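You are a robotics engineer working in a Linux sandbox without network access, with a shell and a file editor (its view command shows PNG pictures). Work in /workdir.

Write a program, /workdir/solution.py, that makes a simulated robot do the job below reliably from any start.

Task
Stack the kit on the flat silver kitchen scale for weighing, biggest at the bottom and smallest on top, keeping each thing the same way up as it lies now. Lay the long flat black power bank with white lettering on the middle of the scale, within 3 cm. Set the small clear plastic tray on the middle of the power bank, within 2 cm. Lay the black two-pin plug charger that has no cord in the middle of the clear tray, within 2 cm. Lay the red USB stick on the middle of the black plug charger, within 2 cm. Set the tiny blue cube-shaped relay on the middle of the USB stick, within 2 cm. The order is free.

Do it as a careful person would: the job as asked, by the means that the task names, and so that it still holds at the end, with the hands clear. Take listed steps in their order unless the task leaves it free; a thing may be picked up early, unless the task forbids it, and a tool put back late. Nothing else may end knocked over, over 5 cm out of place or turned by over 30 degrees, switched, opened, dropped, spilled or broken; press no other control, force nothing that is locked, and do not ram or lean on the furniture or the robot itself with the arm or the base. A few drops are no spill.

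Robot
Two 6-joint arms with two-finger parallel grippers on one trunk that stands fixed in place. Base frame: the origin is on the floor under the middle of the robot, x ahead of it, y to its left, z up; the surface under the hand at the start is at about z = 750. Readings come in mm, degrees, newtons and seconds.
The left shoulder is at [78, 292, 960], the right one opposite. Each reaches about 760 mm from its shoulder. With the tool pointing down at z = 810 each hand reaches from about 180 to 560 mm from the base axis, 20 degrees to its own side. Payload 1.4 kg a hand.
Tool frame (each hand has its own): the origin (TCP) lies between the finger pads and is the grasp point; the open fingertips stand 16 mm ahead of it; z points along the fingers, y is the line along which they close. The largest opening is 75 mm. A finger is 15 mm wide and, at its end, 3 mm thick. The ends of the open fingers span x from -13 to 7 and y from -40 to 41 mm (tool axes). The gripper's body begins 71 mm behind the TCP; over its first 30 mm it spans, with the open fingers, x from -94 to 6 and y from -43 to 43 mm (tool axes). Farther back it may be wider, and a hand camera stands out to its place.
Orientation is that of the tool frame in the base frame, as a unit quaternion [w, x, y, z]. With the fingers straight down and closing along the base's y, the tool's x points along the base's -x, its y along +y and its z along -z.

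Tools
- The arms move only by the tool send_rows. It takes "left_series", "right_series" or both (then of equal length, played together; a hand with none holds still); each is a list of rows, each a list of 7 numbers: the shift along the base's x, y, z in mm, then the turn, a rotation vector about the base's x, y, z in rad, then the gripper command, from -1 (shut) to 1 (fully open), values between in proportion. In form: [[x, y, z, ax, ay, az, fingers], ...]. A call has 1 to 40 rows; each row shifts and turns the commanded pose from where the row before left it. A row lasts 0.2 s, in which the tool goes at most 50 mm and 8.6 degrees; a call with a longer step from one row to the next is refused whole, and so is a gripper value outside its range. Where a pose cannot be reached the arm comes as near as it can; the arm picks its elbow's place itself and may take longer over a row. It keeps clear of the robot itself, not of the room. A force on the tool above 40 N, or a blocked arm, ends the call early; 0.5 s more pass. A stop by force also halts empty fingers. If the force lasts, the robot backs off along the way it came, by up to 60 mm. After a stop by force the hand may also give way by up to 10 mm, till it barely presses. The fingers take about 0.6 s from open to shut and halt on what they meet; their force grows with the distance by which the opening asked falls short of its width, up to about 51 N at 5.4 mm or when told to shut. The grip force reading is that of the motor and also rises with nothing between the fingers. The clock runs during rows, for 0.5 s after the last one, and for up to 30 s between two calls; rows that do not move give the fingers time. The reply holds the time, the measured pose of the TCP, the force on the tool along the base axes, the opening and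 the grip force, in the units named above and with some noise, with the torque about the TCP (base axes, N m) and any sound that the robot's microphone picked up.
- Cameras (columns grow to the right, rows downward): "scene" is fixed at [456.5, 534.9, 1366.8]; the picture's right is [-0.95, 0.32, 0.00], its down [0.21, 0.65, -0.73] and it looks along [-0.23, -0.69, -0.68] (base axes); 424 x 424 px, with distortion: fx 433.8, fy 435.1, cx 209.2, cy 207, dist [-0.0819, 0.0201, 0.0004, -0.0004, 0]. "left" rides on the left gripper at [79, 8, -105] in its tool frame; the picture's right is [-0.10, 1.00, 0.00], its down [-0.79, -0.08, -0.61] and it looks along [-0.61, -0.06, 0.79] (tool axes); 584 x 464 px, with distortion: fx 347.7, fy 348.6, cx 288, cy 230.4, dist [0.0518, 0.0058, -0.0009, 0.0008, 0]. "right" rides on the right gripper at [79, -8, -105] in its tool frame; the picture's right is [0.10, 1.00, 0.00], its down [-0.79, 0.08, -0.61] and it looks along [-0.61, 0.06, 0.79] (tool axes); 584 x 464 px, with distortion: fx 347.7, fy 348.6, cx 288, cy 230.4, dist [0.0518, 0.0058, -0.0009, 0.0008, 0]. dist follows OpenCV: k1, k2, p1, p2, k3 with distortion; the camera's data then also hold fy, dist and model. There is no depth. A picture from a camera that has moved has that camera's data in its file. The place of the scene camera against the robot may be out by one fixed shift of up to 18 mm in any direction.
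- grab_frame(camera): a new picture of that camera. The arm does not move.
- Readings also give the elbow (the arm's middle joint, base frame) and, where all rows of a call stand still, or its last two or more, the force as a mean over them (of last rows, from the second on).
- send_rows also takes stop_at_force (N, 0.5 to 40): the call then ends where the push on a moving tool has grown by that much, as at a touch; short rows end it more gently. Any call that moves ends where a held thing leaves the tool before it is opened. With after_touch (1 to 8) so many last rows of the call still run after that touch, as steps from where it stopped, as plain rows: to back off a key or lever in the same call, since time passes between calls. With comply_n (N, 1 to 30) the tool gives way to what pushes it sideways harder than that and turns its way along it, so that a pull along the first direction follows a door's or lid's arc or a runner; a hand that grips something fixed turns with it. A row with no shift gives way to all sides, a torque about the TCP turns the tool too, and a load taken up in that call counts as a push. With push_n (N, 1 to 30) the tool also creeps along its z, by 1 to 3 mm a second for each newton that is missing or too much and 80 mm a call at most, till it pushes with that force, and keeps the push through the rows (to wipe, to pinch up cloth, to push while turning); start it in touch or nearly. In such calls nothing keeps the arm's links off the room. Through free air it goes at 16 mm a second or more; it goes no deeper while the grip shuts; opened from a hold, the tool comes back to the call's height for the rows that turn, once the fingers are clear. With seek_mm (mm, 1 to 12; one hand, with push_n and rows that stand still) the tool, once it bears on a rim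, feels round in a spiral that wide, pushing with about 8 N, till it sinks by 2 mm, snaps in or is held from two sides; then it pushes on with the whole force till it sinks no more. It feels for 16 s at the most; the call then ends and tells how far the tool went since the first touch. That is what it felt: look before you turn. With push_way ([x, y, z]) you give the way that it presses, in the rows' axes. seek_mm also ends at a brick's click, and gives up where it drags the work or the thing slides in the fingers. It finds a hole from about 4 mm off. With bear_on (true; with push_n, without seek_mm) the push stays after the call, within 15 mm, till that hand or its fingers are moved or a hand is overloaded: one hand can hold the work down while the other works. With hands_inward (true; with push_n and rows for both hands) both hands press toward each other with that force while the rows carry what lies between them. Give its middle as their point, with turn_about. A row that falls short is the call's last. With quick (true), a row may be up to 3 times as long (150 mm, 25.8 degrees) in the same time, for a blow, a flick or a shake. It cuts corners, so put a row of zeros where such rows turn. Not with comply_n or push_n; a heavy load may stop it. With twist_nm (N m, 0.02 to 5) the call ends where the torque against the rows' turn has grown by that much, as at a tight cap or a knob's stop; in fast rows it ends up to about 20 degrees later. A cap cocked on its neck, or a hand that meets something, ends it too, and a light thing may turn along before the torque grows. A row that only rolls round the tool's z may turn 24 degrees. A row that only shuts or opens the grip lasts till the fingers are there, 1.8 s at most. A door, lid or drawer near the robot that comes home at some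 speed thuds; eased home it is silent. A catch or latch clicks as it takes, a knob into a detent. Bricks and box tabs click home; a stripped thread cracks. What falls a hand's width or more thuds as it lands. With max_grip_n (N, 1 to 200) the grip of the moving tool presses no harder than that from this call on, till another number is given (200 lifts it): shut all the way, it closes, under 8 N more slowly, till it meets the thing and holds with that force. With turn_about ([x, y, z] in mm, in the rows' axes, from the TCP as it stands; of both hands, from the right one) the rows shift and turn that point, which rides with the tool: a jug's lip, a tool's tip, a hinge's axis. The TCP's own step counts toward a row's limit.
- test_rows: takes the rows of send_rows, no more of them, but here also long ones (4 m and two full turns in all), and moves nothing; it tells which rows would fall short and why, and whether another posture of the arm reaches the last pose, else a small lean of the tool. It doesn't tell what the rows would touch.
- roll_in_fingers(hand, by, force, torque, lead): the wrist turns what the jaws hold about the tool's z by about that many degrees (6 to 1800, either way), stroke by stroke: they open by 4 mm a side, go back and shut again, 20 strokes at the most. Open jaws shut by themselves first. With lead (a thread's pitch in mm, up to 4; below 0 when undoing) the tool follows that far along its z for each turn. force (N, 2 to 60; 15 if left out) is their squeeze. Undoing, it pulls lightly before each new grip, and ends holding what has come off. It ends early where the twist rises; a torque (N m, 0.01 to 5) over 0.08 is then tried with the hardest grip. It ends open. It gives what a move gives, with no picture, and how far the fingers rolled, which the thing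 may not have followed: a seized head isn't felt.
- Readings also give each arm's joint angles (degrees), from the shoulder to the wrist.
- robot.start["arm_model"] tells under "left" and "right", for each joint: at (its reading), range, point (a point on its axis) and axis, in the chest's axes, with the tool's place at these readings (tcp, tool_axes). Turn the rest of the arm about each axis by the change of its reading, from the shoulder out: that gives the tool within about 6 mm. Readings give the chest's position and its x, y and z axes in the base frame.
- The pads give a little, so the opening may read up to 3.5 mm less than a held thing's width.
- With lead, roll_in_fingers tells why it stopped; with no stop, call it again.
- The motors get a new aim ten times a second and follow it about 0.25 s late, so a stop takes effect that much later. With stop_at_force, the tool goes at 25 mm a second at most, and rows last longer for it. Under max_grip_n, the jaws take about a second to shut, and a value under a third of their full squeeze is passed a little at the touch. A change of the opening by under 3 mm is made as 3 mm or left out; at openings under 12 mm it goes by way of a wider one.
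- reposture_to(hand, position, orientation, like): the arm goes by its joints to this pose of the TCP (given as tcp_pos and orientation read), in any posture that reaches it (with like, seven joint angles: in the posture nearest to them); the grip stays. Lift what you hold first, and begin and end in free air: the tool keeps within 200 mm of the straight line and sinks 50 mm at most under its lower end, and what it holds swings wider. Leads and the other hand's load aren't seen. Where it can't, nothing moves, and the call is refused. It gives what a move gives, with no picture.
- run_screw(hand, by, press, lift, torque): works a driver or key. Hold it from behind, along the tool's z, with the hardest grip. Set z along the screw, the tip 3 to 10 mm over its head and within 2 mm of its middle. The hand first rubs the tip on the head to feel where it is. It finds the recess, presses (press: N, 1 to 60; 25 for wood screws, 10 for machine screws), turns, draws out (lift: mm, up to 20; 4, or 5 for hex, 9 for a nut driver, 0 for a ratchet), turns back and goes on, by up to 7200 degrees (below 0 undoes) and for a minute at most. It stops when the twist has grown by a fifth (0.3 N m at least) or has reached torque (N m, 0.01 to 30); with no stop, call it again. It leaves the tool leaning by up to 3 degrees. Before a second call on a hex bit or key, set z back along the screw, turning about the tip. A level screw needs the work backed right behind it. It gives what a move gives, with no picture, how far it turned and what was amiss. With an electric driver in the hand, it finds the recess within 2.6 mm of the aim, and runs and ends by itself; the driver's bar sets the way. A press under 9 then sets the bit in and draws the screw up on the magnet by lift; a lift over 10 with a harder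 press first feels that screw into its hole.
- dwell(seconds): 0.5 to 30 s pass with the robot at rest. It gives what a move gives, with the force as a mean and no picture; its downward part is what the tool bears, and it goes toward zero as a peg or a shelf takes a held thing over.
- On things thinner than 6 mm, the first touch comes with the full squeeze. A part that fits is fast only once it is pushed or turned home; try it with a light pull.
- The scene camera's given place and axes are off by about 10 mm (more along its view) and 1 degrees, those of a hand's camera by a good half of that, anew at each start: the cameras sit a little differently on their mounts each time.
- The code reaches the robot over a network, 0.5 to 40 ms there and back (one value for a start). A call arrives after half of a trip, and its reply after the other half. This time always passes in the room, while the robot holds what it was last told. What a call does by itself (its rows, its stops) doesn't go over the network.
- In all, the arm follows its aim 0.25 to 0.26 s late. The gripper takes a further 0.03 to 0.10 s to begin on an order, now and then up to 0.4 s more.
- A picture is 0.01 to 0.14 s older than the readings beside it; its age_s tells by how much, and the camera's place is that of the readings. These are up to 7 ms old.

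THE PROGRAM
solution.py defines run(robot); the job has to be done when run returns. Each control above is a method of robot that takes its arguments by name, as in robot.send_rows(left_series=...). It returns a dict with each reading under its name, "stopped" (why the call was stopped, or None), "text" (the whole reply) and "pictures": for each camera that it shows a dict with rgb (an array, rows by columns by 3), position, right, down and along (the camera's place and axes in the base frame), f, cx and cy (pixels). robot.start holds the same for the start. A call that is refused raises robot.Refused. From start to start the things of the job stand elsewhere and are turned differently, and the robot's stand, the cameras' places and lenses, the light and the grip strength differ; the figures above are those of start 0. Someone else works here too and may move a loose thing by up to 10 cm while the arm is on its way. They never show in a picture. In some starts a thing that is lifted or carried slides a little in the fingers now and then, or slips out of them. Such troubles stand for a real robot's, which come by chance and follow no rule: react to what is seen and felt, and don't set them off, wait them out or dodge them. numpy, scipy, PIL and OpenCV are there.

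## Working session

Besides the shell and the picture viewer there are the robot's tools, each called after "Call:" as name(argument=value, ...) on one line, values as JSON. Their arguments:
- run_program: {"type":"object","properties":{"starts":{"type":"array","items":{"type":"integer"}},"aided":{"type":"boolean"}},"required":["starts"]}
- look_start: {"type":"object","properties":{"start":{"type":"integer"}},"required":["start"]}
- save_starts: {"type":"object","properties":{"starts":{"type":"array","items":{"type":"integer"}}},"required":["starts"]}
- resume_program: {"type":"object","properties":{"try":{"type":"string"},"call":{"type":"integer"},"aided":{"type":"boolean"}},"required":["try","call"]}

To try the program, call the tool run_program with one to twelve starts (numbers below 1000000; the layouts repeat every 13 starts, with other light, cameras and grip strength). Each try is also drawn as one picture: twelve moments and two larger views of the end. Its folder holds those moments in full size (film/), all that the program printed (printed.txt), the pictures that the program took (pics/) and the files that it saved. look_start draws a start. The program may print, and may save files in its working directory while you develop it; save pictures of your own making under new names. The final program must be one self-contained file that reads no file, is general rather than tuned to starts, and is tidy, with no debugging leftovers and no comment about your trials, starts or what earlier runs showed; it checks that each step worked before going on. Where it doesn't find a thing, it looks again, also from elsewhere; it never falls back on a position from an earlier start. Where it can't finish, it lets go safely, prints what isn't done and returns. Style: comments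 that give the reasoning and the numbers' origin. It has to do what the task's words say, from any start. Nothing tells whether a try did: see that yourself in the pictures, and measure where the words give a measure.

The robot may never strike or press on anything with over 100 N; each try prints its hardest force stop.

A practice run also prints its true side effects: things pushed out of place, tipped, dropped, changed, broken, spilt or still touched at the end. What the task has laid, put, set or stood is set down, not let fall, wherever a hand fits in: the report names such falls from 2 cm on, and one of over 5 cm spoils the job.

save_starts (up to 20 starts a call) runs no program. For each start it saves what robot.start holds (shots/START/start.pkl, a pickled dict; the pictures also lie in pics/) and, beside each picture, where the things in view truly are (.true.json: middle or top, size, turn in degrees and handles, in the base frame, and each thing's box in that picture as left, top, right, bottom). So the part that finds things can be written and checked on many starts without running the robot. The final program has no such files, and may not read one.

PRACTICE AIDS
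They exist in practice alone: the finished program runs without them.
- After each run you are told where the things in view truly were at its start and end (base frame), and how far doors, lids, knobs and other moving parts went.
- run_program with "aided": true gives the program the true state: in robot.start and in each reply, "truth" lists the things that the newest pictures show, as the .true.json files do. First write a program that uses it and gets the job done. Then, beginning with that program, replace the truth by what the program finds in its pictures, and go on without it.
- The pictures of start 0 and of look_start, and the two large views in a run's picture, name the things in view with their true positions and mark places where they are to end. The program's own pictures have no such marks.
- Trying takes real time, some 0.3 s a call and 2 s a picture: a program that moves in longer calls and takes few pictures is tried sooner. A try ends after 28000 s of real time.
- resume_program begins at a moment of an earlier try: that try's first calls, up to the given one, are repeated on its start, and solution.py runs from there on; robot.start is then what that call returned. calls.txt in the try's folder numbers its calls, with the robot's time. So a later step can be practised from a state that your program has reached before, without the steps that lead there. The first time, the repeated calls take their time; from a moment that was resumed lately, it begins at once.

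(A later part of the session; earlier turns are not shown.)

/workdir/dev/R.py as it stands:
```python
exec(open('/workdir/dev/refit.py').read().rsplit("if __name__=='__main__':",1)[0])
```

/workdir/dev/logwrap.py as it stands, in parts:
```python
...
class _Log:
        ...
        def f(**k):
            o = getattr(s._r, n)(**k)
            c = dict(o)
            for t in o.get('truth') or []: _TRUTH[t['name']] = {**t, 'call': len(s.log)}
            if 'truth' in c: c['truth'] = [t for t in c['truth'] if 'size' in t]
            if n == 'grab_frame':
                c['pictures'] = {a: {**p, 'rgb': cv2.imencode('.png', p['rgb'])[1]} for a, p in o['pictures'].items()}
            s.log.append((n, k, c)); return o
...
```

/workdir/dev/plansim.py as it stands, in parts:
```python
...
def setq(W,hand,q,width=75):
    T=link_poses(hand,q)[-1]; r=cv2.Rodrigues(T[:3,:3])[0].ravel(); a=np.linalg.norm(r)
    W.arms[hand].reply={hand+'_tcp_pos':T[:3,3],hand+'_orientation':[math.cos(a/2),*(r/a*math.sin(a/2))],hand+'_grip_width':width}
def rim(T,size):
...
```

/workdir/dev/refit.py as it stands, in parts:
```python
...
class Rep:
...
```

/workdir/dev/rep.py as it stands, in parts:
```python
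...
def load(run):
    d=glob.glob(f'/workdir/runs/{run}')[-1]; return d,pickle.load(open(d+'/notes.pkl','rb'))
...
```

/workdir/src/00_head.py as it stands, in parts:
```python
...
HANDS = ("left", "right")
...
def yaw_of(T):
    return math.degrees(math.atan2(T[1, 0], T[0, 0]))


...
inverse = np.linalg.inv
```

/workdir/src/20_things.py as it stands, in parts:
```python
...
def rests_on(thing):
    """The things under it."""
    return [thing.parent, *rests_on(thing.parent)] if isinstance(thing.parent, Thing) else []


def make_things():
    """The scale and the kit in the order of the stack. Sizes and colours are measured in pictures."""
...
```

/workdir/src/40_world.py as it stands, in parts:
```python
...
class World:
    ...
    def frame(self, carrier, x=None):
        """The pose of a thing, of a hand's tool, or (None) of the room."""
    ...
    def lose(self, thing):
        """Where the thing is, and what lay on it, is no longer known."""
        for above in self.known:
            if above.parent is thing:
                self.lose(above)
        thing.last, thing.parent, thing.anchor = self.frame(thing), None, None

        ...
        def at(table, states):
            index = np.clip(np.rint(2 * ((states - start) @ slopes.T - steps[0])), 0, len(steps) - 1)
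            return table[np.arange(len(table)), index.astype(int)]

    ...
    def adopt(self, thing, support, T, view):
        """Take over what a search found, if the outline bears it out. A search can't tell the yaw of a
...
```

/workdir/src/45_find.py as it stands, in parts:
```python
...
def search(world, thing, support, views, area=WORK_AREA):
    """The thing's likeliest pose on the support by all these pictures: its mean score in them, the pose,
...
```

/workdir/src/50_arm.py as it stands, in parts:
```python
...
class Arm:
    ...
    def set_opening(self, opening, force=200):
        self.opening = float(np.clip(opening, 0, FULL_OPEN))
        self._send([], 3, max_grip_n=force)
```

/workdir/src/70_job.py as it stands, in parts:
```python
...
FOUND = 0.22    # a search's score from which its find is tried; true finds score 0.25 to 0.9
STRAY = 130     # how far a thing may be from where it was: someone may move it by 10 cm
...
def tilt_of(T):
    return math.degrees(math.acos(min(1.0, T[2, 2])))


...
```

Call:
run_program(starts=[6,3,5,7,10,11,9], aided=true)

```text
start 6: the program ran to its end; ended at 840 s after 509 calls; force stops 0; side effects: none; picture: runs/015_start6/film.png
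truly, at the start (base frame, mm): power bank middle [517.0, 69.0, 758.0], turned -90.0 degrees; kitchen scale middle [451.0, -206.0, 759.0], turned 7.0 degrees; small clear tray middle [557.0, 197.0, 762.0], turned -90.0 degrees; plug charger middle [396.0, 90.0, 762.0], turned -90.0 degrees; usb stick middle [454.0, 345.0, 754.0], turned -90.0 degrees; relay middle [629.0, 247.0, 758.0], turned 58.0 degrees; wide clear box lid middle [525.0, 531.0, 928.0], turned -89.0 degrees; wide clear box middle [525.0, 531.0, 850.0], turned -89.0 degrees; kitchen scale tare button middle [516.0, -285.0, 769.0], slid to -0.0 (shut 0.0, open 2.0); keypad double zero key middle [694.0, 302.0, 770.0], slid to -0.0 (shut 0.0, open 3.0); keypad dot key middle [694.0, 321.0, 770.0], slid to -0.0 (shut 0.0, open 3.0); keypad zero key middle [694.0, 350.0, 770.0], slid to -0.0 (shut 0.0, open 3.0); forward arrow key middle [693.0, 383.0, 770.0], slid to -0.0 (shut 0.0, open 3.0); down arrow key middle [693.0, 402.0, 770.0], slid to -0.0 (shut 0.0, open 3.0); back arrow key middle [692.0, 421.0, 770.0], slid to -0.0 (shut 0.0, open 3.0); keypad ok key middle [713.0, 302.0, 770.0], slid to -0.0 (shut 0.0, open 3.0)
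truly, at the end (base frame, mm): power bank middle [453.0, -206.0, 776.0], turned -83.0 degrees; kitchen scale middle [451.0, -206.0, 759.0], turned 7.0 degrees; small clear tray middle [455.0, -206.0, 796.0], turned 8.0 degrees; plug charger middle [457.0, -205.0, 800.0], turned 8.0 degrees; usb stick middle [456.0, -205.0, 816.0], turned 8.0 degrees; relay middle [454.0, -204.0, 829.0], turned -84.0 degrees; wide clear box lid middle [525.0, 531.0, 928.0], turned -89.0 degrees; kitchen scale tare button middle [516.0, -285.0, 769.0], slid to -0.0 (shut 0.0, open 2.0); wide clear box middle [525.0, 531.0, 850.0], turned -89.0 degrees
truly, parts that move: kitchen scale tare button slides from 0 (shut) to 2 (open) mm: -0 at the start, -0 to -0 on the way, -0 at the end; keypad double zero key slides from 0 (shut) to 3 (open) mm: -0 at the start, -0 to -0 on the way, -0 at the end; keypad dot key slides from 0 (shut) to 3 (open) mm: -0 at the start, -0 to -0 on the way, -0 at the end; keypad zero key slides from 0 (shut) to 3 (open) mm: -0 at the start, -0 to -0 on the way, -0 at the end; forward arrow key slides from 0 (shut) to 3 (open) mm: -0 at the start, -0 to -0 on the way, -0 at the end; down arrow key slides from 0 (shut) to 3 (open) mm: -0 at the start, -0 to -0 on the way, -0 at the end; back arrow key slides from 0 (shut) to 3 (open) mm: -0 at the start, -0 to -0 on the way, -0 at the end; keypad ok key slides from 0 (shut) to 3 (open) mm: -0 at the start, -0 to -0 on the way, -0 at the end
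Trouble: the power bank is not where it was

start 3: the program ran to its end; ended at 557 s after 324 calls; force stops 0; side effects: none; picture: runs/015_start3/film.png
truly, at the start (base frame, mm): power bank middle [480.0, 10.0, 758.0], turned -90.0 degrees; kitchen scale middle [480.0, -170.0, 759.0], turned -90.0 degrees; small clear tray middle [540.0, 150.0, 762.0], turned -90.0 degrees; plug charger middle [420.0, 130.0, 762.0], turned -90.0 degrees; usb stick middle [400.0, 240.0, 754.0], turned -90.0 degrees; relay middle [510.0, 260.0, 758.0], turned -90.0 degrees; kitchen scale tare button middle [394.0, -225.0, 769.0], slid to -0.0 (shut 0.0, open 2.0); wide clear box lid middle [475.0, 531.0, 928.0], turned -89.0 degrees; pliers middle [650.0, 175.0, 758.0], turned -76.0 degrees; keypad double zero key middle [644.0, 302.0, 770.0], slid to -0.0 (shut 0.0, open 3.0); wide clear box middle [475.0, 531.0, 850.0], turned -89.0 degrees; keypad dot key middle [644.0, 321.0, 770.0], slid to -0.0 (shut 0.0, open 3.0); keypad ok key middle [663.0, 303.0, 770.0], slid to -0.0 (shut 0.0, open 3.0); keypad three key middle [663.0, 322.0, 770.0], slid to -0.0 (shut 0.0, open 3.0); forward arrow key middle [643.0, 383.0, 770.0], slid to -0.0 (shut 0.0, open 3.0); keypad equals key middle [682.0, 303.0, 770.0], slid to -0.0 (shut 0.0, open 3.0)
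truly, at the end (base frame, mm): power bank middle [482.0, -171.0, 776.0], turned -90.0 degrees; kitchen scale middle [480.0, -170.0, 759.0], turned -90.0 degrees; small clear tray middle [481.0, -172.0, 796.0], turned 0.0 degrees; plug charger middle [484.0, -171.0, 800.0], turned -1.0 degrees; usb stick middle [477.0, -172.0, 816.0], turned 179.0 degrees; relay middle [480.0, -172.0, 829.0], turned 89.0 degrees; wide clear box lid middle [475.0, 531.0, 928.0], turned -89.0 degrees; kitchen scale tare button middle [394.0, -225.0, 769.0], slid to -0.0 (shut 0.0, open 2.0); wide clear box middle [475.0, 531.0, 850.0], turned -89.0 degrees
truly, parts that move: kitchen scale tare button slides from 0 (shut) to 2 (open) mm: -0 at the start, -0 to -0 on the way, -0 at the end; keypad double zero key slides from 0 (shut) to 3 (open) mm: -0 at the start, -0 to -0 on the way, -0 at the end; keypad dot key slides from 0 (shut) to 3 (open) mm: -0 at the start, -0 to -0 on the way, -0 at the end; keypad ok key slides from 0 (shut) to 3 (open) mm: -0 at the start, -0 to -0 on the way, -0 at the end; keypad three key slides from 0 (shut) to 3 (open) mm: -0 at the start, -0 to -0 on the way, -0 at the end; forward arrow key slides from 0 (shut) to 3 (open) mm: -0 at the start, -0 to -0 on the way, -0 at the end; keypad equals key slides from 0 (shut) to 3 (open) mm: -0 at the start, -0 to -0 on the way, -0 at the end; keypad zero key slides from 0 (shut) to 3 (open) mm: -0 at the start, -0 to -0 on the way, -0 at the end

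start 5: the program ran to its end; ended at 546 s after 331 calls; force stops 0; side effects: none; picture: runs/015_start5/film.png
truly, at the start (base frame, mm): power bank middle [420.0, 21.0, 758.0], turned -90.0 degrees; kitchen scale middle [445.0, -193.0, 759.0], turned 126.0 degrees; small clear tray middle [563.0, 93.0, 762.0], turned -90.0 degrees; plug charger middle [437.0, 204.0, 762.0], turned -90.0 degrees; usb stick middle [352.0, 234.0, 754.0], turned -90.0 degrees; relay middle [540.0, 286.0, 758.0], turned 152.0 degrees; wide clear box lid middle [475.0, 531.0, 928.0], turned -89.0 degrees; wide clear box middle [475.0, 531.0, 850.0], turned -89.0 degrees; circuit board middle [655.0, -495.0, 762.0], turned -86.0 degrees; keypad double zero key middle [644.0, 302.0, 770.0], slid to -0.0 (shut 0.0, open 3.0); keypad dot key middle [644.0, 321.0, 770.0], slid to -0.0 (shut 0.0, open 3.0); keypad zero key middle [644.0, 350.0, 770.0], slid to -0.0 (shut 0.0, open 3.0); forward arrow key middle [643.0, 383.0, 770.0], slid to -0.0 (shut 0.0, open 3.0); keypad ok key middle [663.0, 303.0, 770.0], slid to -0.0 (shut 0.0, open 3.0); steel dish middle [682.0, -370.0, 766.0], turned -90.0 degrees; keypad three key middle [663.0, 322.0, 770.0], slid to -0.0 (shut 0.0, open 3.0)
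truly, at the end (base frame, mm): power bank middle [445.0, -193.0, 776.0], turned -55.0 degrees; kitchen scale middle [445.0, -193.0, 759.0], turned 126.0 degrees; small clear tray middle [444.0, -194.0, 796.0], turned -145.0 degrees; plug charger middle [442.0, -197.0, 800.0], turned -145.0 degrees; usb stick middle [442.0, -197.0, 816.0], turned -145.0 degrees; relay middle [444.0, -196.0, 829.0], turned 125.0 degrees; wide clear box lid middle [475.0, 531.0, 928.0], turned -89.0 degrees; wide clear box middle [475.0, 531.0, 850.0], turned -89.0 degrees
truly, parts that move: keypad double zero key slides from 0 (shut) to 3 (open) mm: -0 at the start, -0 to -0 on the way, -0 at the end; keypad dot key slides from 0 (shut) to 3 (open) mm: -0 at the start, -0 to -0 on the way, -0 at the end; keypad zero key slides from 0 (shut) to 3 (open) mm: -0 at the start, -0 to -0 on the way, -0 at the end; forward arrow key slides from 0 (shut) to 3 (open) mm: -0 at the start, -0 to -0 on the way, -0 at the end; keypad ok key slides from 0 (shut) to 3 (open) mm: -0 at the start, -0 to -0 on the way, -0 at the end; keypad three key slides from 0 (shut) to 3 (open) mm: -0 at the start, -0 to -0 on the way, -0 at the end; kitchen scale tare button slides from 0 (shut) to 2 (open) mm: -0 at the start, -0 to -0 on the way, -0 at the end; charger switch turns from 0 (shut) to 40 (open) degrees: -0 at the start, -0 to -0 on the way, -0 at the end

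start 7: the program ran to its end; ended at 646 s after 395 calls; force stops 0; side effects: none; picture: runs/015_start7/film.png
truly, at the start (base frame, mm): power bank middle [379.0, 63.0, 758.0], turned -90.0 degrees; kitchen scale middle [414.0, -127.0, 759.0], turned 108.0 degrees; small clear tray middle [477.0, 183.0, 762.0], turned -90.0 degrees; plug charger middle [355.0, 175.0, 762.0], turned -90.0 degrees; usb stick middle [304.0, 256.0, 754.0], turned -90.0 degrees; relay middle [514.0, 378.0, 758.0], turned 24.0 degrees; circuit board middle [605.0, -445.0, 762.0], turned -86.0 degrees; steel dish middle [632.0, -320.0, 766.0], turned -90.0 degrees; wide clear box lid middle [425.0, 581.0, 928.0], turned -89.0 degrees; charger switch middle [660.0, -222.0, 774.0], turned to -0.0 degrees (shut 0.0, open 40.0); cell charger middle [625.0, -185.0, 764.0], turned -95.0 degrees; wide clear box middle [425.0, 581.0, 850.0], turned -89.0 degrees; circuit board middle [715.0, -425.0, 762.0], turned -103.0 degrees; solder reel middle [685.0, -525.0, 773.0], turned -90.0 degrees; solder reel stand middle [710.0, -525.0, 775.0], turned -83.0 degrees; iron rest middle [659.0, -620.0, 778.0], turned -90.0 degrees
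truly, at the end (base frame, mm): power bank middle [415.0, -127.0, 776.0], turned -72.0 degrees; kitchen scale middle [414.0, -127.0, 759.0], turned 108.0 degrees; small clear tray middle [415.0, -128.0, 796.0], turned 18.0 degrees; plug charger middle [412.0, -128.0, 800.0], turned -162.0 degrees; usb stick middle [411.0, -128.0, 816.0], turned -162.0 degrees; relay middle [412.0, -127.0, 829.0], turned 108.0 degrees; wide clear box lid middle [425.0, 581.0, 928.0], turned -89.0 degrees; wide clear box middle [425.0, 581.0, 850.0], turned -89.0 degrees
truly, parts that move: charger switch turns from 0 (shut) to 40 (open) degrees: -0 at the start, -0 to -0 on the way, -0 at the end; kitchen scale tare button slides from 0 (shut) to 2 (open) mm: -0 at the start, -0 to -0 on the way, -0 at the end; keypad double zero key slides from 0 (shut) to 3 (open) mm: -0 at the start, -0 to -0 on the way, -0 at the end; keypad dot key slides from 0 (shut) to 3 (open) mm: -0 at the start, -0 to -0 on the way, -0 at the end; keypad ok key slides from 0 (shut) to 3 (open) mm: -0 at the start, -0 to -0 on the way, -0 at the end; keypad zero key slides from 0 (shut) to 3 (open) mm: -0 at the start, -0 to -0 on the way, -0 at the end; forward arrow key slides from 0 (shut) to 3 (open) mm: -0 at the start, -0 to -0 on the way, -0 at the end; down arrow key slides from 0 (shut) to 3 (open) mm: -0 at the start, -0 to -0 on the way, -0 at the end
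Trouble: the right arm stopped: stopped in row 9 (right hand): the held thing left the tool; the commanded pose is now the measured one
Trouble: the right arm stopped: stopped in row 6 (right hand): the held thing left the tool; the commanded pose is now the measured one

start 10: the program ran to its end; ended at 453 s after 269 calls; force stops 0; side effects: none; picture: runs/015_start10/film.png
truly, at the start (base frame, mm): power bank middle [370.0, 25.0, 758.0], turned -90.0 degrees; kitchen scale middle [424.0, -223.0, 759.0], turned 95.0 degrees; small clear tray middle [512.0, 192.0, 762.0], turned -90.0 degrees; plug charger middle [320.0, 239.0, 762.0], turned -90.0 degrees; usb stick middle [293.0, 163.0, 754.0], turned -90.0 degrees; relay middle [426.0, 247.0, 758.0], turned -33.0 degrees; keypad double zero key middle [594.0, 352.0, 770.0], slid to -0.0 (shut 0.0, open 3.0); wide clear box lid middle [425.0, 581.0, 928.0], turned -89.0 degrees; keypad dot key middle [594.0, 371.0, 770.0], slid to -0.0 (shut 0.0, open 3.0); pliers middle [600.0, 225.0, 758.0], turned -76.0 degrees; keypad ok key middle [613.0, 353.0, 770.0], slid to -0.0 (shut 0.0, open 3.0); keypad three key middle [613.0, 372.0, 770.0], slid to -0.0 (shut 0.0, open 3.0); wide clear box middle [424.0, 581.0, 850.0], turned -89.0 degrees; keypad equals key middle [632.0, 353.0, 770.0], slid to -0.0 (shut 0.0, open 3.0); keypad six key middle [632.0, 372.0, 770.0], slid to -0.0 (shut 0.0, open 3.0); keypad plus key middle [651.0, 353.0, 770.0], slid to -0.0 (shut 0.0, open 3.0)
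truly, at the end (base frame, mm): power bank middle [425.0, -223.0, 776.0], turned -85.0 degrees; kitchen scale middle [424.0, -223.0, 759.0], turned 95.0 degrees; small clear tray middle [425.0, -223.0, 796.0], turned -176.0 degrees; plug charger middle [424.0, -225.0, 800.0], turned -177.0 degrees; usb stick middle [421.0, -225.0, 816.0], turned -177.0 degrees; relay middle [425.0, -225.0, 829.0], turned -87.0 degrees; wide clear box lid middle [425.0, 581.0, 928.0], turned -89.0 degrees; wide clear box middle [424.0, 581.0, 850.0], turned -89.0 degrees
truly, parts that move: keypad double zero key slides from 0 (shut) to 3 (open) mm: -0 at the start, -0 to -0 on the way, -0 at the end; keypad dot key slides from 0 (shut) to 3 (open) mm: -0 at the start, -0 to -0 on the way, -0 at the end; keypad ok key slides from 0 (shut) to 3 (open) mm: -0 at the start, -0 to -0 on the way, -0 at the end; keypad three key slides from 0 (shut) to 3 (open) mm: -0 at the start, -0 to -0 on the way, -0 at the end; keypad equals key slides from 0 (shut) to 3 (open) mm: -0 at the start, -0 to -0 on the way, -0 at the end; keypad six key slides from 0 (shut) to 3 (open) mm: -0 at the start, -0 to -0 on the way, -0 at the end; keypad plus key slides from 0 (shut) to 3 (open) mm: -0 at the start, -0 to -0 on the way, -0 at the end; kitchen scale tare button slides from 0 (shut) to 2 (open) mm: -0 at the start, -0 to -0 on the way, -0 at the end

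start 11: the program ran to its end; ended at 690 s after 435 calls; force stops 0; side effects: none; picture: runs/015_start11/film.png
truly, at the start (base frame, mm): power bank middle [468.0, -4.0, 758.0], turned -90.0 degrees; kitchen scale middle [379.0, -262.0, 759.0], turned 173.0 degrees; small clear tray middle [465.0, 191.0, 762.0], turned -90.0 degrees; plug charger middle [403.0, 101.0, 762.0], turned -90.0 degrees; usb stick middle [293.0, 299.0, 754.0], turned -90.0 degrees; relay middle [373.0, 303.0, 758.0], turned -65.0 degrees; circuit board middle [605.0, -495.0, 762.0], turned -86.0 degrees; steel dish middle [632.0, -370.0, 766.0], turned -90.0 degrees; kitchen scale tare button middle [335.0, -170.0, 769.0], slid to -0.0 (shut 0.0, open 2.0); wide clear box lid middle [425.0, 531.0, 928.0], turned -89.0 degrees; cell charger middle [625.0, -235.0, 764.0], turned -95.0 degrees; charger switch middle [660.0, -272.0, 774.0], turned to -0.0 degrees (shut 0.0, open 40.0); wide clear box middle [425.0, 531.0, 850.0], turned -89.0 degrees; keypad double zero key middle [594.0, 302.0, 770.0], slid to -0.0 (shut 0.0, open 3.0); pliers middle [600.0, 175.0, 758.0], turned -76.0 degrees; keypad dot key middle [594.0, 321.0, 770.0], slid to -0.0 (shut 0.0, open 3.0)
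truly, at the end (base frame, mm): power bank middle [379.0, -260.0, 776.0], turned -7.0 degrees; kitchen scale middle [379.0, -262.0, 759.0], turned 173.0 degrees; small clear tray middle [380.0, -261.0, 796.0], turned -97.0 degrees; plug charger middle [382.0, -258.0, 800.0], turned 82.0 degrees; usb stick middle [382.0, -259.0, 816.0], turned 83.0 degrees; relay middle [382.0, -263.0, 829.0], turned 83.0 degrees; wide clear box lid middle [425.0, 531.0, 928.0], turned -89.0 degrees; wide clear box middle [425.0, 531.0, 850.0], turned -89.0 degrees; kitchen scale tare button middle [335.0, -170.0, 769.0], slid to -0.0 (shut 0.0, open 2.0)
truly, parts that move: kitchen scale tare button slides from 0 (shut) to 2 (open) mm: -0 at the start, -0 to -0 on the way, -0 at the end; charger switch turns from 0 (shut) to 40 (open) degrees: -0 at the start, -0 to -0 on the way, -0 at the end; keypad double zero key slides from 0 (shut) to 3 (open) mm: -0 at the start, -0 to -0 on the way, -0 at the end; keypad dot key slides from 0 (shut) to 3 (open) mm: -0 at the start, -0 to -0 on the way, -0 at the end; keypad ok key slides from 0 (shut) to 3 (open) mm: -0 at the start, -0 to -0 on the way, -0 at the end; keypad zero key slides from 0 (shut) to 3 (open) mm: -0 at the start, -0 to -0 on the way, -0 at the end; keypad three key slides from 0 (shut) to 3 (open) mm: -0 at the start, -0 to -0 on the way, -0 at the end; keypad two key slides from 0 (shut) to 3 (open) mm: -0 at the start, -0 to -0 on the way, -0 at the end
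Trouble: the right arm stopped: stopped in row 5 (right hand): the held thing left the tool; the commanded pose is now the measured one
Trouble: the left arm stopped: stopped in row 7 (left hand): the held thing left the tool; the commanded pose is now the measured one

start 9: the program ran to its end; ended at 478 s after 286 calls; force stops 0; side effects: none; picture: runs/015_start9/film.png
truly, at the start (base frame, mm): power bank middle [430.0, -40.0, 758.0], turned -90.0 degrees; kitchen scale middle [430.0, -220.0, 759.0], turned -90.0 degrees; small clear tray middle [490.0, 100.0, 762.0], turned -90.0 degrees; plug charger middle [370.0, 80.0, 762.0], turned -90.0 degrees; usb stick middle [350.0, 190.0, 754.0], turned -90.0 degrees; relay middle [460.0, 210.0, 758.0], turned -90.0 degrees; kitchen scale tare button middle [344.0, -275.0, 769.0], slid to -0.0 (shut 0.0, open 2.0); wide clear box lid middle [425.0, 481.0, 928.0], turned -89.0 degrees; wide clear box middle [425.0, 481.0, 850.0], turned -89.0 degrees; keypad double zero key middle [594.0, 252.0, 770.0], slid to -0.0 (shut 0.0, open 3.0); keypad dot key middle [594.0, 271.0, 770.0], slid to -0.0 (shut 0.0, open 3.0); keypad zero key middle [594.0, 300.0, 770.0], slid to -0.0 (shut 0.0, open 3.0); forward arrow key middle [593.0, 333.0, 770.0], slid to -0.0 (shut 0.0, open 3.0); keypad ok key middle [613.0, 253.0, 770.0], slid to -0.0 (shut 0.0, open 3.0); down arrow key middle [593.0, 352.0, 770.0], slid to -0.0 (shut 0.0, open 3.0); keypad three key middle [613.0, 272.0, 770.0], slid to -0.0 (shut 0.0, open 3.0)
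truly, at the end (base frame, mm): power bank middle [430.0, -220.0, 776.0], turned -90.0 degrees; kitchen scale middle [430.0, -220.0, 759.0], turned -90.0 degrees; small clear tray middle [432.0, -220.0, 796.0], turned -1.0 degrees; plug charger middle [436.0, -220.0, 800.0], turned 0.0 degrees; usb stick middle [429.0, -220.0, 816.0], turned 180.0 degrees; relay middle [432.0, -221.0, 829.0], turned -180.0 degrees; wide clear box lid middle [425.0, 481.0, 928.0], turned -89.0 degrees; kitchen scale tare button middle [344.0, -275.0, 769.0], slid to -0.0 (shut 0.0, open 2.0); wide clear box middle [425.0, 481.0, 850.0], turned -89.0 degrees
truly, parts that move: kitchen scale tare button slides from 0 (shut) to 2 (open) mm: -0 at the start, -0 to -0 on the way, -0 at the end; keypad double zero key slides from 0 (shut) to 3 (open) mm: -0 at the start, -0 to -0 on the way, -0 at the end; keypad dot key slides from 0 (shut) to 3 (open) mm: -0 at the start, -0 to -0 on the way, -0 at the end; keypad zero key slides from 0 (shut) to 3 (open) mm: -0 at the start, -0 to -0 on the way, -0 at the end; forward arrow key slides from 0 (shut) to 3 (open) mm: -0 at the start, -0 to -0 on the way, -0 at the end; keypad ok key slides from 0 (shut) to 3 (open) mm: -0 at the start, -0 to -0 on the way, -0 at the end; down arrow key slides from 0 (shut) to 3 (open) mm: -0 at the start, -0 to -0 on the way, -0 at the end; keypad three key slides from 0 (shut) to 3 (open) mm: -0 at the start, -0 to -0 on the way, -0 at the end
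```

```bash
cd /workdir; export OMP_NUM_THREADS=1; cat /tmp/ps.txt; cat dev/rep.py | head -60; python dev/rep.py 015_start6 | cut -c1-420
```

```text
4 6 no move brings the clear tray nearer to its place at [625. 175.] y-97 3s po:r t12 l0 o0 y0 e61
6 11 no move brings the relay nearer to its place at [424. 374.] y-70 7s US:r t0 l0 o0 y0 e66
7 4 no move brings the relay nearer to its place at [485. 377.] y-146 5s US:r t0 l0 o0 y0 e66
exec(open('/workdir/dev/h.py').read())
def load(run):
    d=glob.glob(f'/workdir/runs/{run}')[-1]; return d,pickle.load(open(d+'/notes.pkl','rb'))
def report(run,first=0,last=10**9):
    d,N=load(run); line=''
    for n in N:
        if not first<=n['call']<=last: continue
        k=n['kind']
        if k=='plan': print(line); line='%d PLAN %s %s t%d l%d ->%s(%d,%d) '%(n['call'],n['thing'][:2],n['hand'][0],n['tilt'],n['lean'],(n['on'] or '')[:2],*n['target'][:2,3])
        elif k=='fit': line+='[%d '%n['call']+' '.join('%s%d/%d'%(t[:2],min(9,b*10),min(9,a*10)) for t,(a,b) in n['report'].items() if a>.25 and (b<.7 or line[line.find('PLAN')+5:][:2]==t[:2]))+'] '
        elif k=='settle': line+='s%d:%.1f '%(n['n'],n['left'])
        elif k=='open': line+='w%.1f '%n['width']
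        elif k=='adopt': line+='adopt-%s%s '%(n['thing'][:2],'' if n['ok'] else '-NO')
        elif k=='trouble': line+='TROUBLE(%d %s) '%(n['call'],n['text'])
        elif k=='moved': line+='MOVED-%s '%n['thing'][:2]
        elif k=='pick': line+='|| '
        elif k=='end': line+='END %d cpu%d'%(n['call'],n['cpu'])
    print(line)
def pics(run,calls,cols=3,w=584,crop=None,over=True):
    d,N=load(run); L,F=logframes(d+'/log.pkl'); F={f['i']:f for f in F}; ims=[]; things={t.name:t for t in make_things()}
    for c in calls:
        f=F[c]; v=View(f['cam'],f['p'],None); rgb=f['p']['rgb']; im=(255*np.clip(rgb/np.percentile(rgb,99),0,1)**.7).astype(np.uint8); x0,y0,x1,y1=crop or (0,0,*rgb.shape[1::-1]); s=w/(x1-x0)
        im=cv2.resize(im[y0:y1,x0:x1],None,fx=s,fy=s,interpolation=cv2.INTER_CUBIC)
        for n in [n for n in N if n['kind']=='fit' and n['call']==c][-1:] if over else []:
            for t,P in n['after']['frames'].items():
                B=apply(inverse(n['camera'])@P,things[t].body)
                if B[:,2].min()>20:
                    for u in v.outline(B,40)[1]:
                        if abs(u).max()<2000: cv2.circle(im,(int((u[0]+.5-x0)*s),int((u[1]+.5-y0)*s)),1,(0,255,0) if n['report'].get(t,(0,0))[1]>=.5 else (255,0,255),-1)
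        cv2.putText(im,str(c),(4,16),0,.55,(255,255,0),1); ims.append(im)
    sheet(ims,cols,'/workdir/view/s.png',w,max(i.shape[0] for i in ims))
if __name__=='__main__':
    a=sys.argv[1:]
    if a[0]=='p': pics(a[1],eval(a[2]),**eval('dict(%s)'%(a[3] if len(a)>3 else '')))
    else:
        for r in a[0].split(','): print('==',r,end=''); report(r,*map(int,a[1:]))
== 015_start6adopt-ki adopt-po adopt-cl adopt-pl adopt-US adopt-re [7 ] [9 ] [11 ] [13 ] [16 ] [18 cl6/3] [20 ] [22 ] adopt-pl adopt-re 
23 PLAN po l t12 l0 ->(470,0) [25 po9/7] w75.0 s0:0.8 [28 po9/7] s5:0.4 [35 po9/6] s2:0.9 w67.6 [40 po9/5] || [42 po9/5] s7:1.2 [51 po9/5] s5:1.1 [58 po9/5] s4:0.9 w75.0 w75.0 [66 po9/6] 
66 PLAN po r t6 l0 ->ki(445,-201) [69 po9/7] w75.0 s4:0.7 [76 po0/7] TROUBLE(76 the power bank is not where it was) w75.0 w75.0 [81 ] [83 ] adopt-po 
83 PLAN po r t24 l0 ->ki(446,-202) [85 po9/7] w75.0 s6:0.7 [94 po9/8] s7:0.9 [103 po9/8] s7:0.9 w67.3 [113 po8/7] || [115 po9/7] s2:0.9 [119 po9/7] s0:0.6 [121 po9/7] s4:1.2 w75.0 w75.0 [129 po9/6] 
129 PLAN cl l t0 l0 ->(450,0) [132 cl9/9] w64.0 s2:1.1 [137 cl8/9] s1:0.8 [140 cl8/9] s5:0.4 w49.8 [148 cl8/6] || [151 cl8/6] s1:1.2 [154 cl8/6] s0:0.8 [156 cl8/6] s4:2.1 w60.8 w74.8 [164 cl9/9] 
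164 PLAN cl r t6 l0 ->po(447,-202) [167 cl9/9] w64.0 s1:1.0 [171 cl8/9] s0:1.0 [173 cl8/9] s1:0.5 w49.7 [177 cl8/6] || [179 cl7/6] s1:0.7 [182 cl8/6] s0:0.2 MOVED-cl [184 cl8/7] s4:3.3 s2:1.2 [192 cl7/7] s0:1.2 [194 cl7/7] s4:4.3 w60.7 w74.8 [202 cl7/9] 
202 PLAN pl r t12 l0 ->cl(443,-204) [204 pl9/9] w56.7 s2:1.1 [209 pl9/9] s7:0.5 [218 pl9/9] s8:2.5 w42.0 [229 pl9/7] || [231 cl4/7 pl9/7] MOVED-cl [231 ] s0:0.9 [233 pl9/7] s1:0.8 [236 pl9/7] s4:1.4 w53.0 w75.0 [244 cl6/9 pl9/9] 
244 PLAN US l t36 l0 ->(410,0) [247 US8/9] w32.2 s3:1.0 [253 US8/9] s1:0.8 [256 US8/9] s3:0.6 w17.2 [262 US8/4] || MOVED-US [265 US8/4] s1:1.0 [268 US9/4] s0:0.4 [270 US8/4] s4:5.1 s6:0.7 [282 US8/4] s3:0.9 [287 US8/4] s4:3.8 w28.2 w75.0 [295 US9/9] 
295 PLAN US r t0 l0 ->pl(444,-202) [298 US9/9] w31.9 s0:0.9 [301 US8/9] s0:0.6 [303 US8/9] s2:0.6 w17.6 [308 US9/4] || [310 cl5/6 US9/4] s2:0.9 [314 cl4/7 US9/5] MOVED-cl [314 ] s0:0.7 [316 pl4/6 US9/5] MOVED-pl [316 ] s2:0.9 w28.5 w74.9 [322 cl5/9 US9/9] 
322 PLAN re l t24 l0 ->(410,0) [325 re9/9] w33.3 s5:1.1 [333 re9/9] s3:0.9 [338 re9/9] s1:0.5 w18.5 [342 re9/4] || [344 re9/4] s2:1.0 [348 re9/4] s0:0.8 [350 re9/4] s4:1.7 w29.5 w75.0 [358 re9/9] 
358 PLAN re r t0 l0 ->US(448,-201) [361 re9/9] w29.2 s1:1.0 [365 re9/9] s0:0.7 [367 re9/9] s3:0.9 w15.1 [373 re9/2] || [375 cl3/8 pl3/4 re9/2] MOVED-cl [375 ] MOVED-pl [375 ] s0:0.6 [377 re9/2] s1:1.0 [380 pl6/4 re9/3] s4:0.5 w26.1 w74.8 [388 pl4/5 re9/9] MOVED-pl [388 ] 
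388 PLAN re r t0 l0 ->(410,0) [390 re9/9] w29.9 s1:0.9 [394 re9/9] s0:1.2 [396 pl5/4 re9/9] s1:0.7 w15.1 [400 re9/3] || [402 re9/3] s0:1.1 [404 re9/3] s0:0.6 [406 re9/3] s2:0.9 w26.1 w75.0 [412 re9/9] 
412 PLAN re r t0 l0 ->US(448,-200) [414 re9/9] w29.2 s6:0.7 [423 re9/9] s1:1.3 [426 re9/9] s0:0.8 w15.1 [429 re9/3] || [431 pl6/4 re9/3] s0:1.1 [433 pl4/4 re9/3] MOVED-pl [433 ] s0:0.8 [435 re9/3] s1:0.8 w26.1 w74.6 [440 pl3/5 re9/9] MOVED-pl [440 ] 
440 PLAN re r t0 l0 ->(410,0) [442 re9/9] w29.1 s2:0.9 [447 re8/9] s1:0.7 [450 pl6/4 re8/9] s5:0.9 w15.2 [458 re9/4] || [460 re9/4] s0:0.4 [462 re9/4] s6:1.0 [470 re9/4] s2:0.7 w26.1 w75.0 [476 re9/9] 
476 PLAN re r t0 l0 ->US(449,-200) [478 re9/9] w29.4 s3:0.7 [484 re9/9] s1:1.3 [487 re9/9] s2:0.3 w15.1 [492 re9/4] || [494 pl4/4 re9/4] MOVED-pl [494 ] s2:0.6 [498 re9/4] s1:1.0 [501 re9/4] s3:0.7 w26.1 w74.9 [508 pl4/5 re9/9] MOVED-pl [508 ] END 509 cpu150
```

```bash
cd /workdir; export OMP_NUM_THREADS=1; python - <<'E'
exec(open('/workdir/dev/R.py').read())
d,N=load('015_start6')
for n in N:
    if n['kind']=='fit' and n['call'] in (244,310,314,316,322,375,380,388,396,412,433,440,494,508):
        F=n['after']['frames']; b=F['power bank']
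        print(n['call'],' '.join('%s %s t%.0f y%.0f|'%(k[:2],(inverse(b)@T)[:3,3].round(),tilt_of(T),yaw_of(inverse(b)@T)) for k,T in F.items() if k not in('kitchen scale','power bank') and abs(T[1,3]-b[1,3])<50))
E
python dev/rep.py p 015_start6 "[244,314,322,375,388,440]" "cols=3,w=500,crop=(150,20,430,260)"
```

```text
244 cl [-2. -1. 15.] t1 y0| pl [ 5. -1. 19.] t0 y0|
310 cl [-2. -1. 15.] t0 y0| pl [ 5. -1. 20.] t1 y0| US [ 3.  0. 65.] t0 y0|
314 cl [-2. -1. 15.] t0 y0| pl [ 5. -1. 20.] t1 y0| US [ 3. -0. 53.] t0 y1|
314 cl [-3. -3. 15.] t1 y0| pl [ 4. -2. 20.] t2 y1| US [ 3. -0. 53.] t0 y1|
316 cl [-3. -2. 15.] t1 y0| pl [ 4. -2. 20.] t2 y1| US [ 2. -1. 48.] t0 y1|
316 cl [-3. -2. 15.] t1 y0| pl [ 5. -1. 21.] t1 y0| US [ 2. -1. 48.] t0 y1|
322 cl [-3. -2. 15.] t1 y0| pl [ 5. -1. 21.] t1 y0| US [ 4. -0. 45.] t0 y0|
375 cl [-3. -3. 16.] t1 y0| pl [ 5. -1. 21.] t1 y0| US [ 3. -0. 45.] t0 y-0| re [-0.  3. 73.] t0 y90|
375 cl [-2.  2. 14.] t0 y0| pl [ 7.  4. 19.] t1 y-0| US [ 5.  5. 43.] t0 y-0| re [-0.  3. 73.] t0 y90|
375 cl [-1.  2. 14.] t1 y-0| pl [ 6.  1. 21.] t3 y-1| US [ 3.  2. 45.] t4 y-1| re [-0.  3. 73.] t0 y90|
380 cl [-2.  2. 14.] t1 y0| pl [ 6.  2. 22.] t9 y-1| US [ 3. -0. 46.] t9 y-2| re [-2. -1. 57.] t0 y89|
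388 cl [-2.  2. 14.] t1 y0| pl [ 6.  2. 22.] t9 y-1| US [ 3. -0. 46.] t9 y-2| re [-2.  0. 55.] t0 y88|
388 cl [-2.  2. 14.] t1 y0| pl [ 6.  1. 22.] t10 y-0| US [ 3. -2. 46.] t10 y-1| re [-2. -1. 54.] t1 y89|
396 cl [-2.  2. 14.] t1 y0| pl [ 6.  1. 21.] t7 y-1| US [ 3. -0. 45.] t7 y-1| re [-2.  1. 53.] t2 y88|
412 cl [-2.  2. 14.] t1 y0| pl [ 6.  1. 21.] t7 y-1| US [ 3. -0. 45.] t7 y-1|
433 cl [-2.  2. 14.] t1 y0| pl [ 6.  1. 21.] t7 y-1| US [ 3. -0. 45.] t7 y-1| re [-2. -1. 63.] t0 y89|
433 cl [-2.  2. 14.] t1 y0| pl [ 7.  2. 23.] t9 y-1| US [ 3. -0. 46.] t10 y-2| re [-2. -1. 63.] t0 y89|
440 cl [-2.  2. 14.] t1 y0| pl [ 7.  3. 23.] t11 y-2| US [ 3. -1. 46.] t11 y-2| re [-2. -1. 55.] t0 y89|
440 cl [-2.  2. 14.] t1 y0| pl [ 6.  1. 23.] t9 y-0| US [ 3. -2. 46.] t9 y-1| re [-3. -2. 55.] t2 y90|
494 cl [-2.  2. 14.] t1 y0| pl [ 6.  1. 21.] t6 y-0| US [ 3. -0. 45.] t6 y-1| re [-1.  1. 76.] t0 y89|
494 cl [-2.  2. 14.] t1 y0| pl [ 6.  2. 22.] t9 y-1| US [ 3. -0. 45.] t9 y-1| re [-1.  1. 76.] t0 y89|
508 cl [-2.  2. 14.] t1 y0| pl [ 6.  2. 22.] t11 y-1| US [ 3. -0. 46.] t11 y-2| re [-1. -2. 55.] t0 y89|
508 cl [-2.  2. 14.] t1 y0| pl [ 5.  0. 22.] t8 y-0| US [ 3. -1. 46.] t8 y-1| re [-1. -3. 55.] t3 y90|
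```

View /workdir/view/s.png

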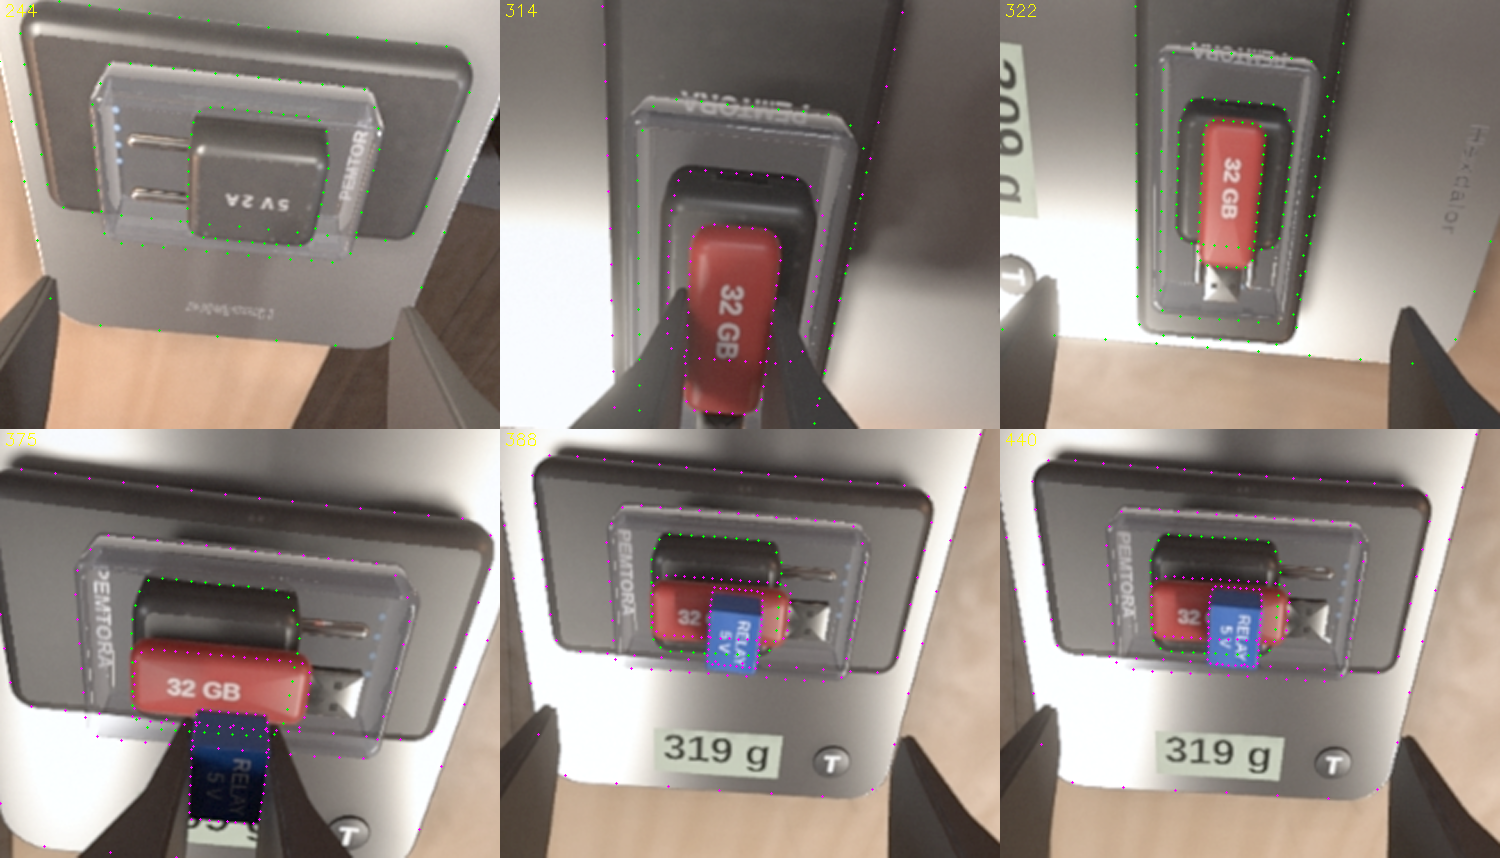

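```bash
cd /workdir; export OMP_NUM_THREADS=1; cat > dev/topstat.py <<'E'
exec(open('/workdir/dev/R.py').read())
import collections
runs=[os.path.basename(os.path.dirname(p)) for p in sorted(glob.glob('/workdir/runs/%s/notes.pkl'%sys.argv[1]))]
names=[t.name for t in make_things()]; S=collections.defaultdict(list)
for run in runs:
    d,N=load(run); done=set()
    for n in N:
        if n['kind']!='fit' or n['call'] in done: continue
        done.add(n['call']); par=[p for p,a,v in n['after']['things']]
        for i,t in enumerate(names):
            if t in n['report'] and par[i] not in HANDS:
                key=(t,'desk' if par[i] is None else 'stack','loaded' if t in par else 'top'); s,m=n['report'][t]
                if s>.45: S[key+('>.75' if s>.75 else '<.75',)].append(m)
for k in sorted(S): m=np.array(S[k]); print(k,len(m),np.percentile(m,[0,2,10,50]).round(2),(m<.5).sum())
E
python dev/topstat.py "01[45]_*"; cat > dev/refind.py <<'E'
exec(open('/workdir/dev/R.py').read())
runs=[os.path.basename(os.path.dirname(p)) for p in sorted(glob.glob('/workdir/runs/%s/notes.pkl'%sys.argv[1]))]
for run in runs:
    R=Rep(run); W=R.W; line=run+' '; done=set()
    for i,n in enumerate(R.N):
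        if n['kind']=='place':
            c=[m for m in R.N[:i] if m['kind']=='fit'][-1]['call']; p=[m for m in R.N[:i] if m['kind']=='plan'][-1]
            _,v=R.at(c,'after'); t=[t for t in W.things if t.name==p['thing']][0]
            if t.parent is None or t.name in done: continue
            done.add(t.name); T0=W.frame(t); sup=t.parent; W.lose(t); near=T0[:2,3]
            F=sorted([(*search(W,t,s,[v],(near-STRAY,near+STRAY)),s) for s in [None,sup,*rests_on(sup)]],key=lambda f:-f[0])
            ok=any(f[0]>FOUND and W.adopt(t,f[3],f[1],v) for f in F)
            line+='| %s %s '%(t.name[:2],' '.join('%s%.2f'%((f[3].name[:2] if f[3] else '--'),f[0]) for f in F[:3]))+(('OK' if t.parent is sup else 'WRONG')+' %d '%np.linalg.norm((W.frame(t)-T0)[:3,3]) if ok else 'NONE ')
    print(line,flush=True)
E
python dev/refind.py "015_*"
```

```text
('USB stick', 'desk', 'top', '<.75') 35 [0.58 0.64 0.72 0.81] 0
('USB stick', 'desk', 'top', '>.75') 151 [0.15 0.78 0.83 0.92] 1
('USB stick', 'stack', 'loaded', '<.75') 8 [0.83 0.83 0.85 0.9 ] 0
('USB stick', 'stack', 'loaded', '>.75') 12 [0.8  0.8  0.81 0.89] 0
('USB stick', 'stack', 'top', '<.75') 35 [0.71 0.76 0.84 0.9 ] 0
('USB stick', 'stack', 'top', '>.75') 14 [0.78 0.78 0.83 0.92] 0
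('clear tray', 'desk', 'top', '<.75') 31 [0.55 0.58 0.71 0.84] 0
('clear tray', 'desk', 'top', '>.75') 154 [0.   0.67 0.74 0.86] 1
('clear tray', 'stack', 'loaded', '<.75') 11 [0.42 0.43 0.46 0.78] 2
('clear tray', 'stack', 'loaded', '>.75') 118 [0.35 0.5  0.55 0.71] 3
('clear tray', 'stack', 'top', '<.75') 32 [0.3  0.38 0.59 0.81] 2
('clear tray', 'stack', 'top', '>.75') 21 [0.49 0.5  0.56 0.76] 1
('kitchen scale', 'desk', 'loaded', '<.75') 50 [0.66 0.74 0.86 0.91] 0
('kitchen scale', 'desk', 'loaded', '>.75') 1 [0.93 0.93 0.93 0.93] 0
('kitchen scale', 'desk', 'top', '<.75') 22 [0.77 0.79 0.82 0.94] 0
('kitchen scale', 'desk', 'top', '>.75') 32 [0.72 0.74 0.76 0.9 ] 0
('plug charger', 'desk', 'top', '<.75') 38 [0.47 0.61 0.75 0.9 ] 1
('plug charger', 'desk', 'top', '>.75') 155 [0.46 0.67 0.83 0.95] 1
('plug charger', 'stack', 'loaded', '<.75') 53 [0.39 0.4  0.48 0.76] 7
('plug charger', 'stack', 'loaded', '>.75') 24 [0.61 0.66 0.73 0.88] 0
('plug charger', 'stack', 'top', '<.75') 30 [0.23 0.34 0.66 0.84] 2
('plug charger', 'stack', 'top', '>.75') 22 [0.58 0.6  0.76 0.9 ] 0
('power bank', 'desk', 'top', '<.75') 47 [0.01 0.03 0.94 0.98] 2
('power bank', 'desk', 'top', '>.75') 75 [0.62 0.72 0.88 0.96] 0
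('power bank', 'stack', 'loaded', '<.75') 83 [0.53 0.59 0.86 0.96] 0
('power bank', 'stack', 'loaded', '>.75') 98 [0.65 0.71 0.77 0.88] 0
('power bank', 'stack', 'top', '<.75') 45 [0.66 0.67 0.75 0.85] 0
('power bank', 'stack', 'top', '>.75') 9 [0.8  0.8  0.8  0.93] 0
('relay', 'desk', 'top', '<.75') 22 [0.64 0.71 0.86 0.96] 0
('relay', 'desk', 'top', '>.75') 185 [0.21 0.6  0.93 0.97] 2
('relay', 'stack', 'top', '>.75') 20 [0.88 0.88 0.93 0.98] 0
015_start10 | po ki0.39 --0.07 OK 0 | cl po0.50 ki0.42 --0.05 OK 5 | pl cl0.52 po0.45 ki0.40 OK 5 | US pl0.70 cl0.38 po0.30 OK 0 | re US0.76 cl0.76 po0.63 OK 0 
015_start11 | po ki0.46 --0.08 OK 0 | cl po0.50 ki0.43 --0.08 OK 0 | pl cl0.64 po0.45 ki0.39 OK 0 | US pl0.81 cl0.22 ki0.09 OK 0 | re US0.53 cl0.40 pl0.21 OK 0 
015_start3 | po ki0.46 --0.07 OK 9 | cl po0.50 ki0.47 --0.07 OK 3 | pl cl0.60 po0.43 ki0.31 OK 0 | US pl0.72 cl0.30 po0.27 OK 0 | re cl0.77 US0.75 pl0.43 OK 0 
015_start5 | po ki0.41 --0.08 OK 0 | cl po0.50 ki0.37 --0.06 OK 1 | pl cl0.59 po0.43 ki0.25 OK 42 | US pl0.76 cl0.36 po0.25 OK 0 | re cl0.84 US0.80 pl0.53 WRONG 37 
015_start6 | po ki0.39 --0.10 OK 0 | cl po0.50 ki0.36 --0.05 OK 0 | pl cl0.36 po0.35 ki0.26 OK 0 | US pl0.87 cl0.24 po0.08 OK 0 | re US0.82 cl0.72 pl0.49 OK 0 
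015_start7 | po ki0.48 --0.10 OK 5 | cl po0.50 ki0.47 --0.09 OK 8 | pl cl0.50 po0.48 ki0.39 OK 0 | US pl0.71 cl0.33 po0.31 OK 0 | re US0.45 cl0.43 ki0.35 OK 0 
015_start9 | po ki0.43 --0.08 OK 0 | cl po0.50 ki0.45 --0.06 OK 0 | pl po0.52 cl0.51 ki0.44 OK 2 | US pl0.73 cl0.26 po0.22 OK 0 | re US0.81 pl0.35 cl0.15 OK 0 
```

```bash
cd /workdir; export OMP_NUM_THREADS=1; cat > dev/slips.py <<'E'
exec(open('/workdir/dev/R.py').read())
runs=[os.path.basename(os.path.dirname(p)) for p in sorted(glob.glob('/workdir/runs/%s/notes.pkl'%sys.argv[1]))]
for run in runs:
    d,N=load(run); L=pickle.load(open(d+'/log.pkl','rb'))
    for i,(k,a,o) in enumerate(L):
        if o.get('stopped'):
            h='left' if 'left_series' in a else 'right'; p=[n for n in N if n['kind']=='plan' and n['call']<i]
            if not p: continue
            p=p[-1]; j=max(j for j in range(i+1) if 'max_grip_n' in L[j][1]); name=TN[p['thing']][0]
            tr=[t for _,_,oo in L[i:] for t in oo.get('truth') or [] if t['name']==name][:1]
            print(run,i,p['thing'][:2],'->',(p['on'] or '--')[:2],o['stopped'][11:18],'of',len(a[h+'_series']),o['stopped'][31:55],'+%d calls %.1fs'%(i-j,o['time']-L[j][2]['time']),'moved',np.subtract(o[h+'_tcp_pos'],L[j][2][h+'_tcp_pos']).round(),[(t['centre'],t['size'],t.get('tilt')) for t in tr])
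E
python dev/slips.py "0[01]*"; python - <<'E'
import pickle
L=pickle.load(open('/workdir/runs/015_start7/log.pkl','rb'))
print([t for t in L[0][2]['truth'] if t['name']=='relay'])
E
```

```text
007_start26 139 cl -> po row 8 ( of 15 the held thing left the  +3 calls 5.4s moved [ 28. -90.  51.] [([392.0, -85.0, 762.0], [85.0, 50.0, 24.0], 0)]
010_start21 34 po -> ki row 6 ( of 6 the held thing left the  +1 calls 2.7s moved [ 1. -0. 24.] [([378.0, -42.0, 758.0], [68.0, 140.0, 16.0], 0)]
010_start4 378 pl -> cl row 5 ( of 11 the held thing left the  +3 calls 4.5s moved [ -3. -54.  60.] [([376.0, -142.0, 762.0], [62.0, 36.0, 24.0], 0)]
014_start4 72 cl -> -- row 11  of 24 the held thing left the  +3 calls 7.1s moved [-21. -59.  30.] [([428.0, 103.0, 762.0], [85.0, 50.0, 24.0], 0)]
014_start6 215 US -> -- row 1 ( of 3 he held thing left the t +0 calls 0.0s moved [0. 0. 0.] [([469.0, 347.0, 754.0], [58.0, 18.0, 9.0], 0)]
015_start11 40 po -> ki row 5 ( of 29 the held thing left the  +3 calls 4.5s moved [ 0. -4. 38.] [([461.0, -8.0, 758.0], [68.0, 140.0, 16.0], 0)]
015_start11 115 cl -> -- row 7 ( of 24 he held thing left the t +3 calls 5.2s moved [-16. -42.  41.] [([454.0, 171.0, 762.0], [85.0, 50.0, 24.0], 0)]
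015_start7 38 po -> ki row 9 ( of 15 the held thing left the  +3 calls 6.9s moved [ 20. -97.  35.] [([385.0, 16.0, 758.0], [68.0, 140.0, 16.0], 0)]
015_start7 215 pl -> cl row 6 ( of 6 the held thing left the  +1 calls 2.5s moved [ 1. -0. 24.] [([357.0, 16.0, 762.0], [62.0, 36.0, 24.0], 0)]
[{'name': 'relay', 'centre': [514.0, 378.0, 758.0], 'size': [19.0, 16.0, 16.0], 'yaw': 24.0, 'tilt': 0, 'foot_top_z': [750.0, 765.0]}]
```

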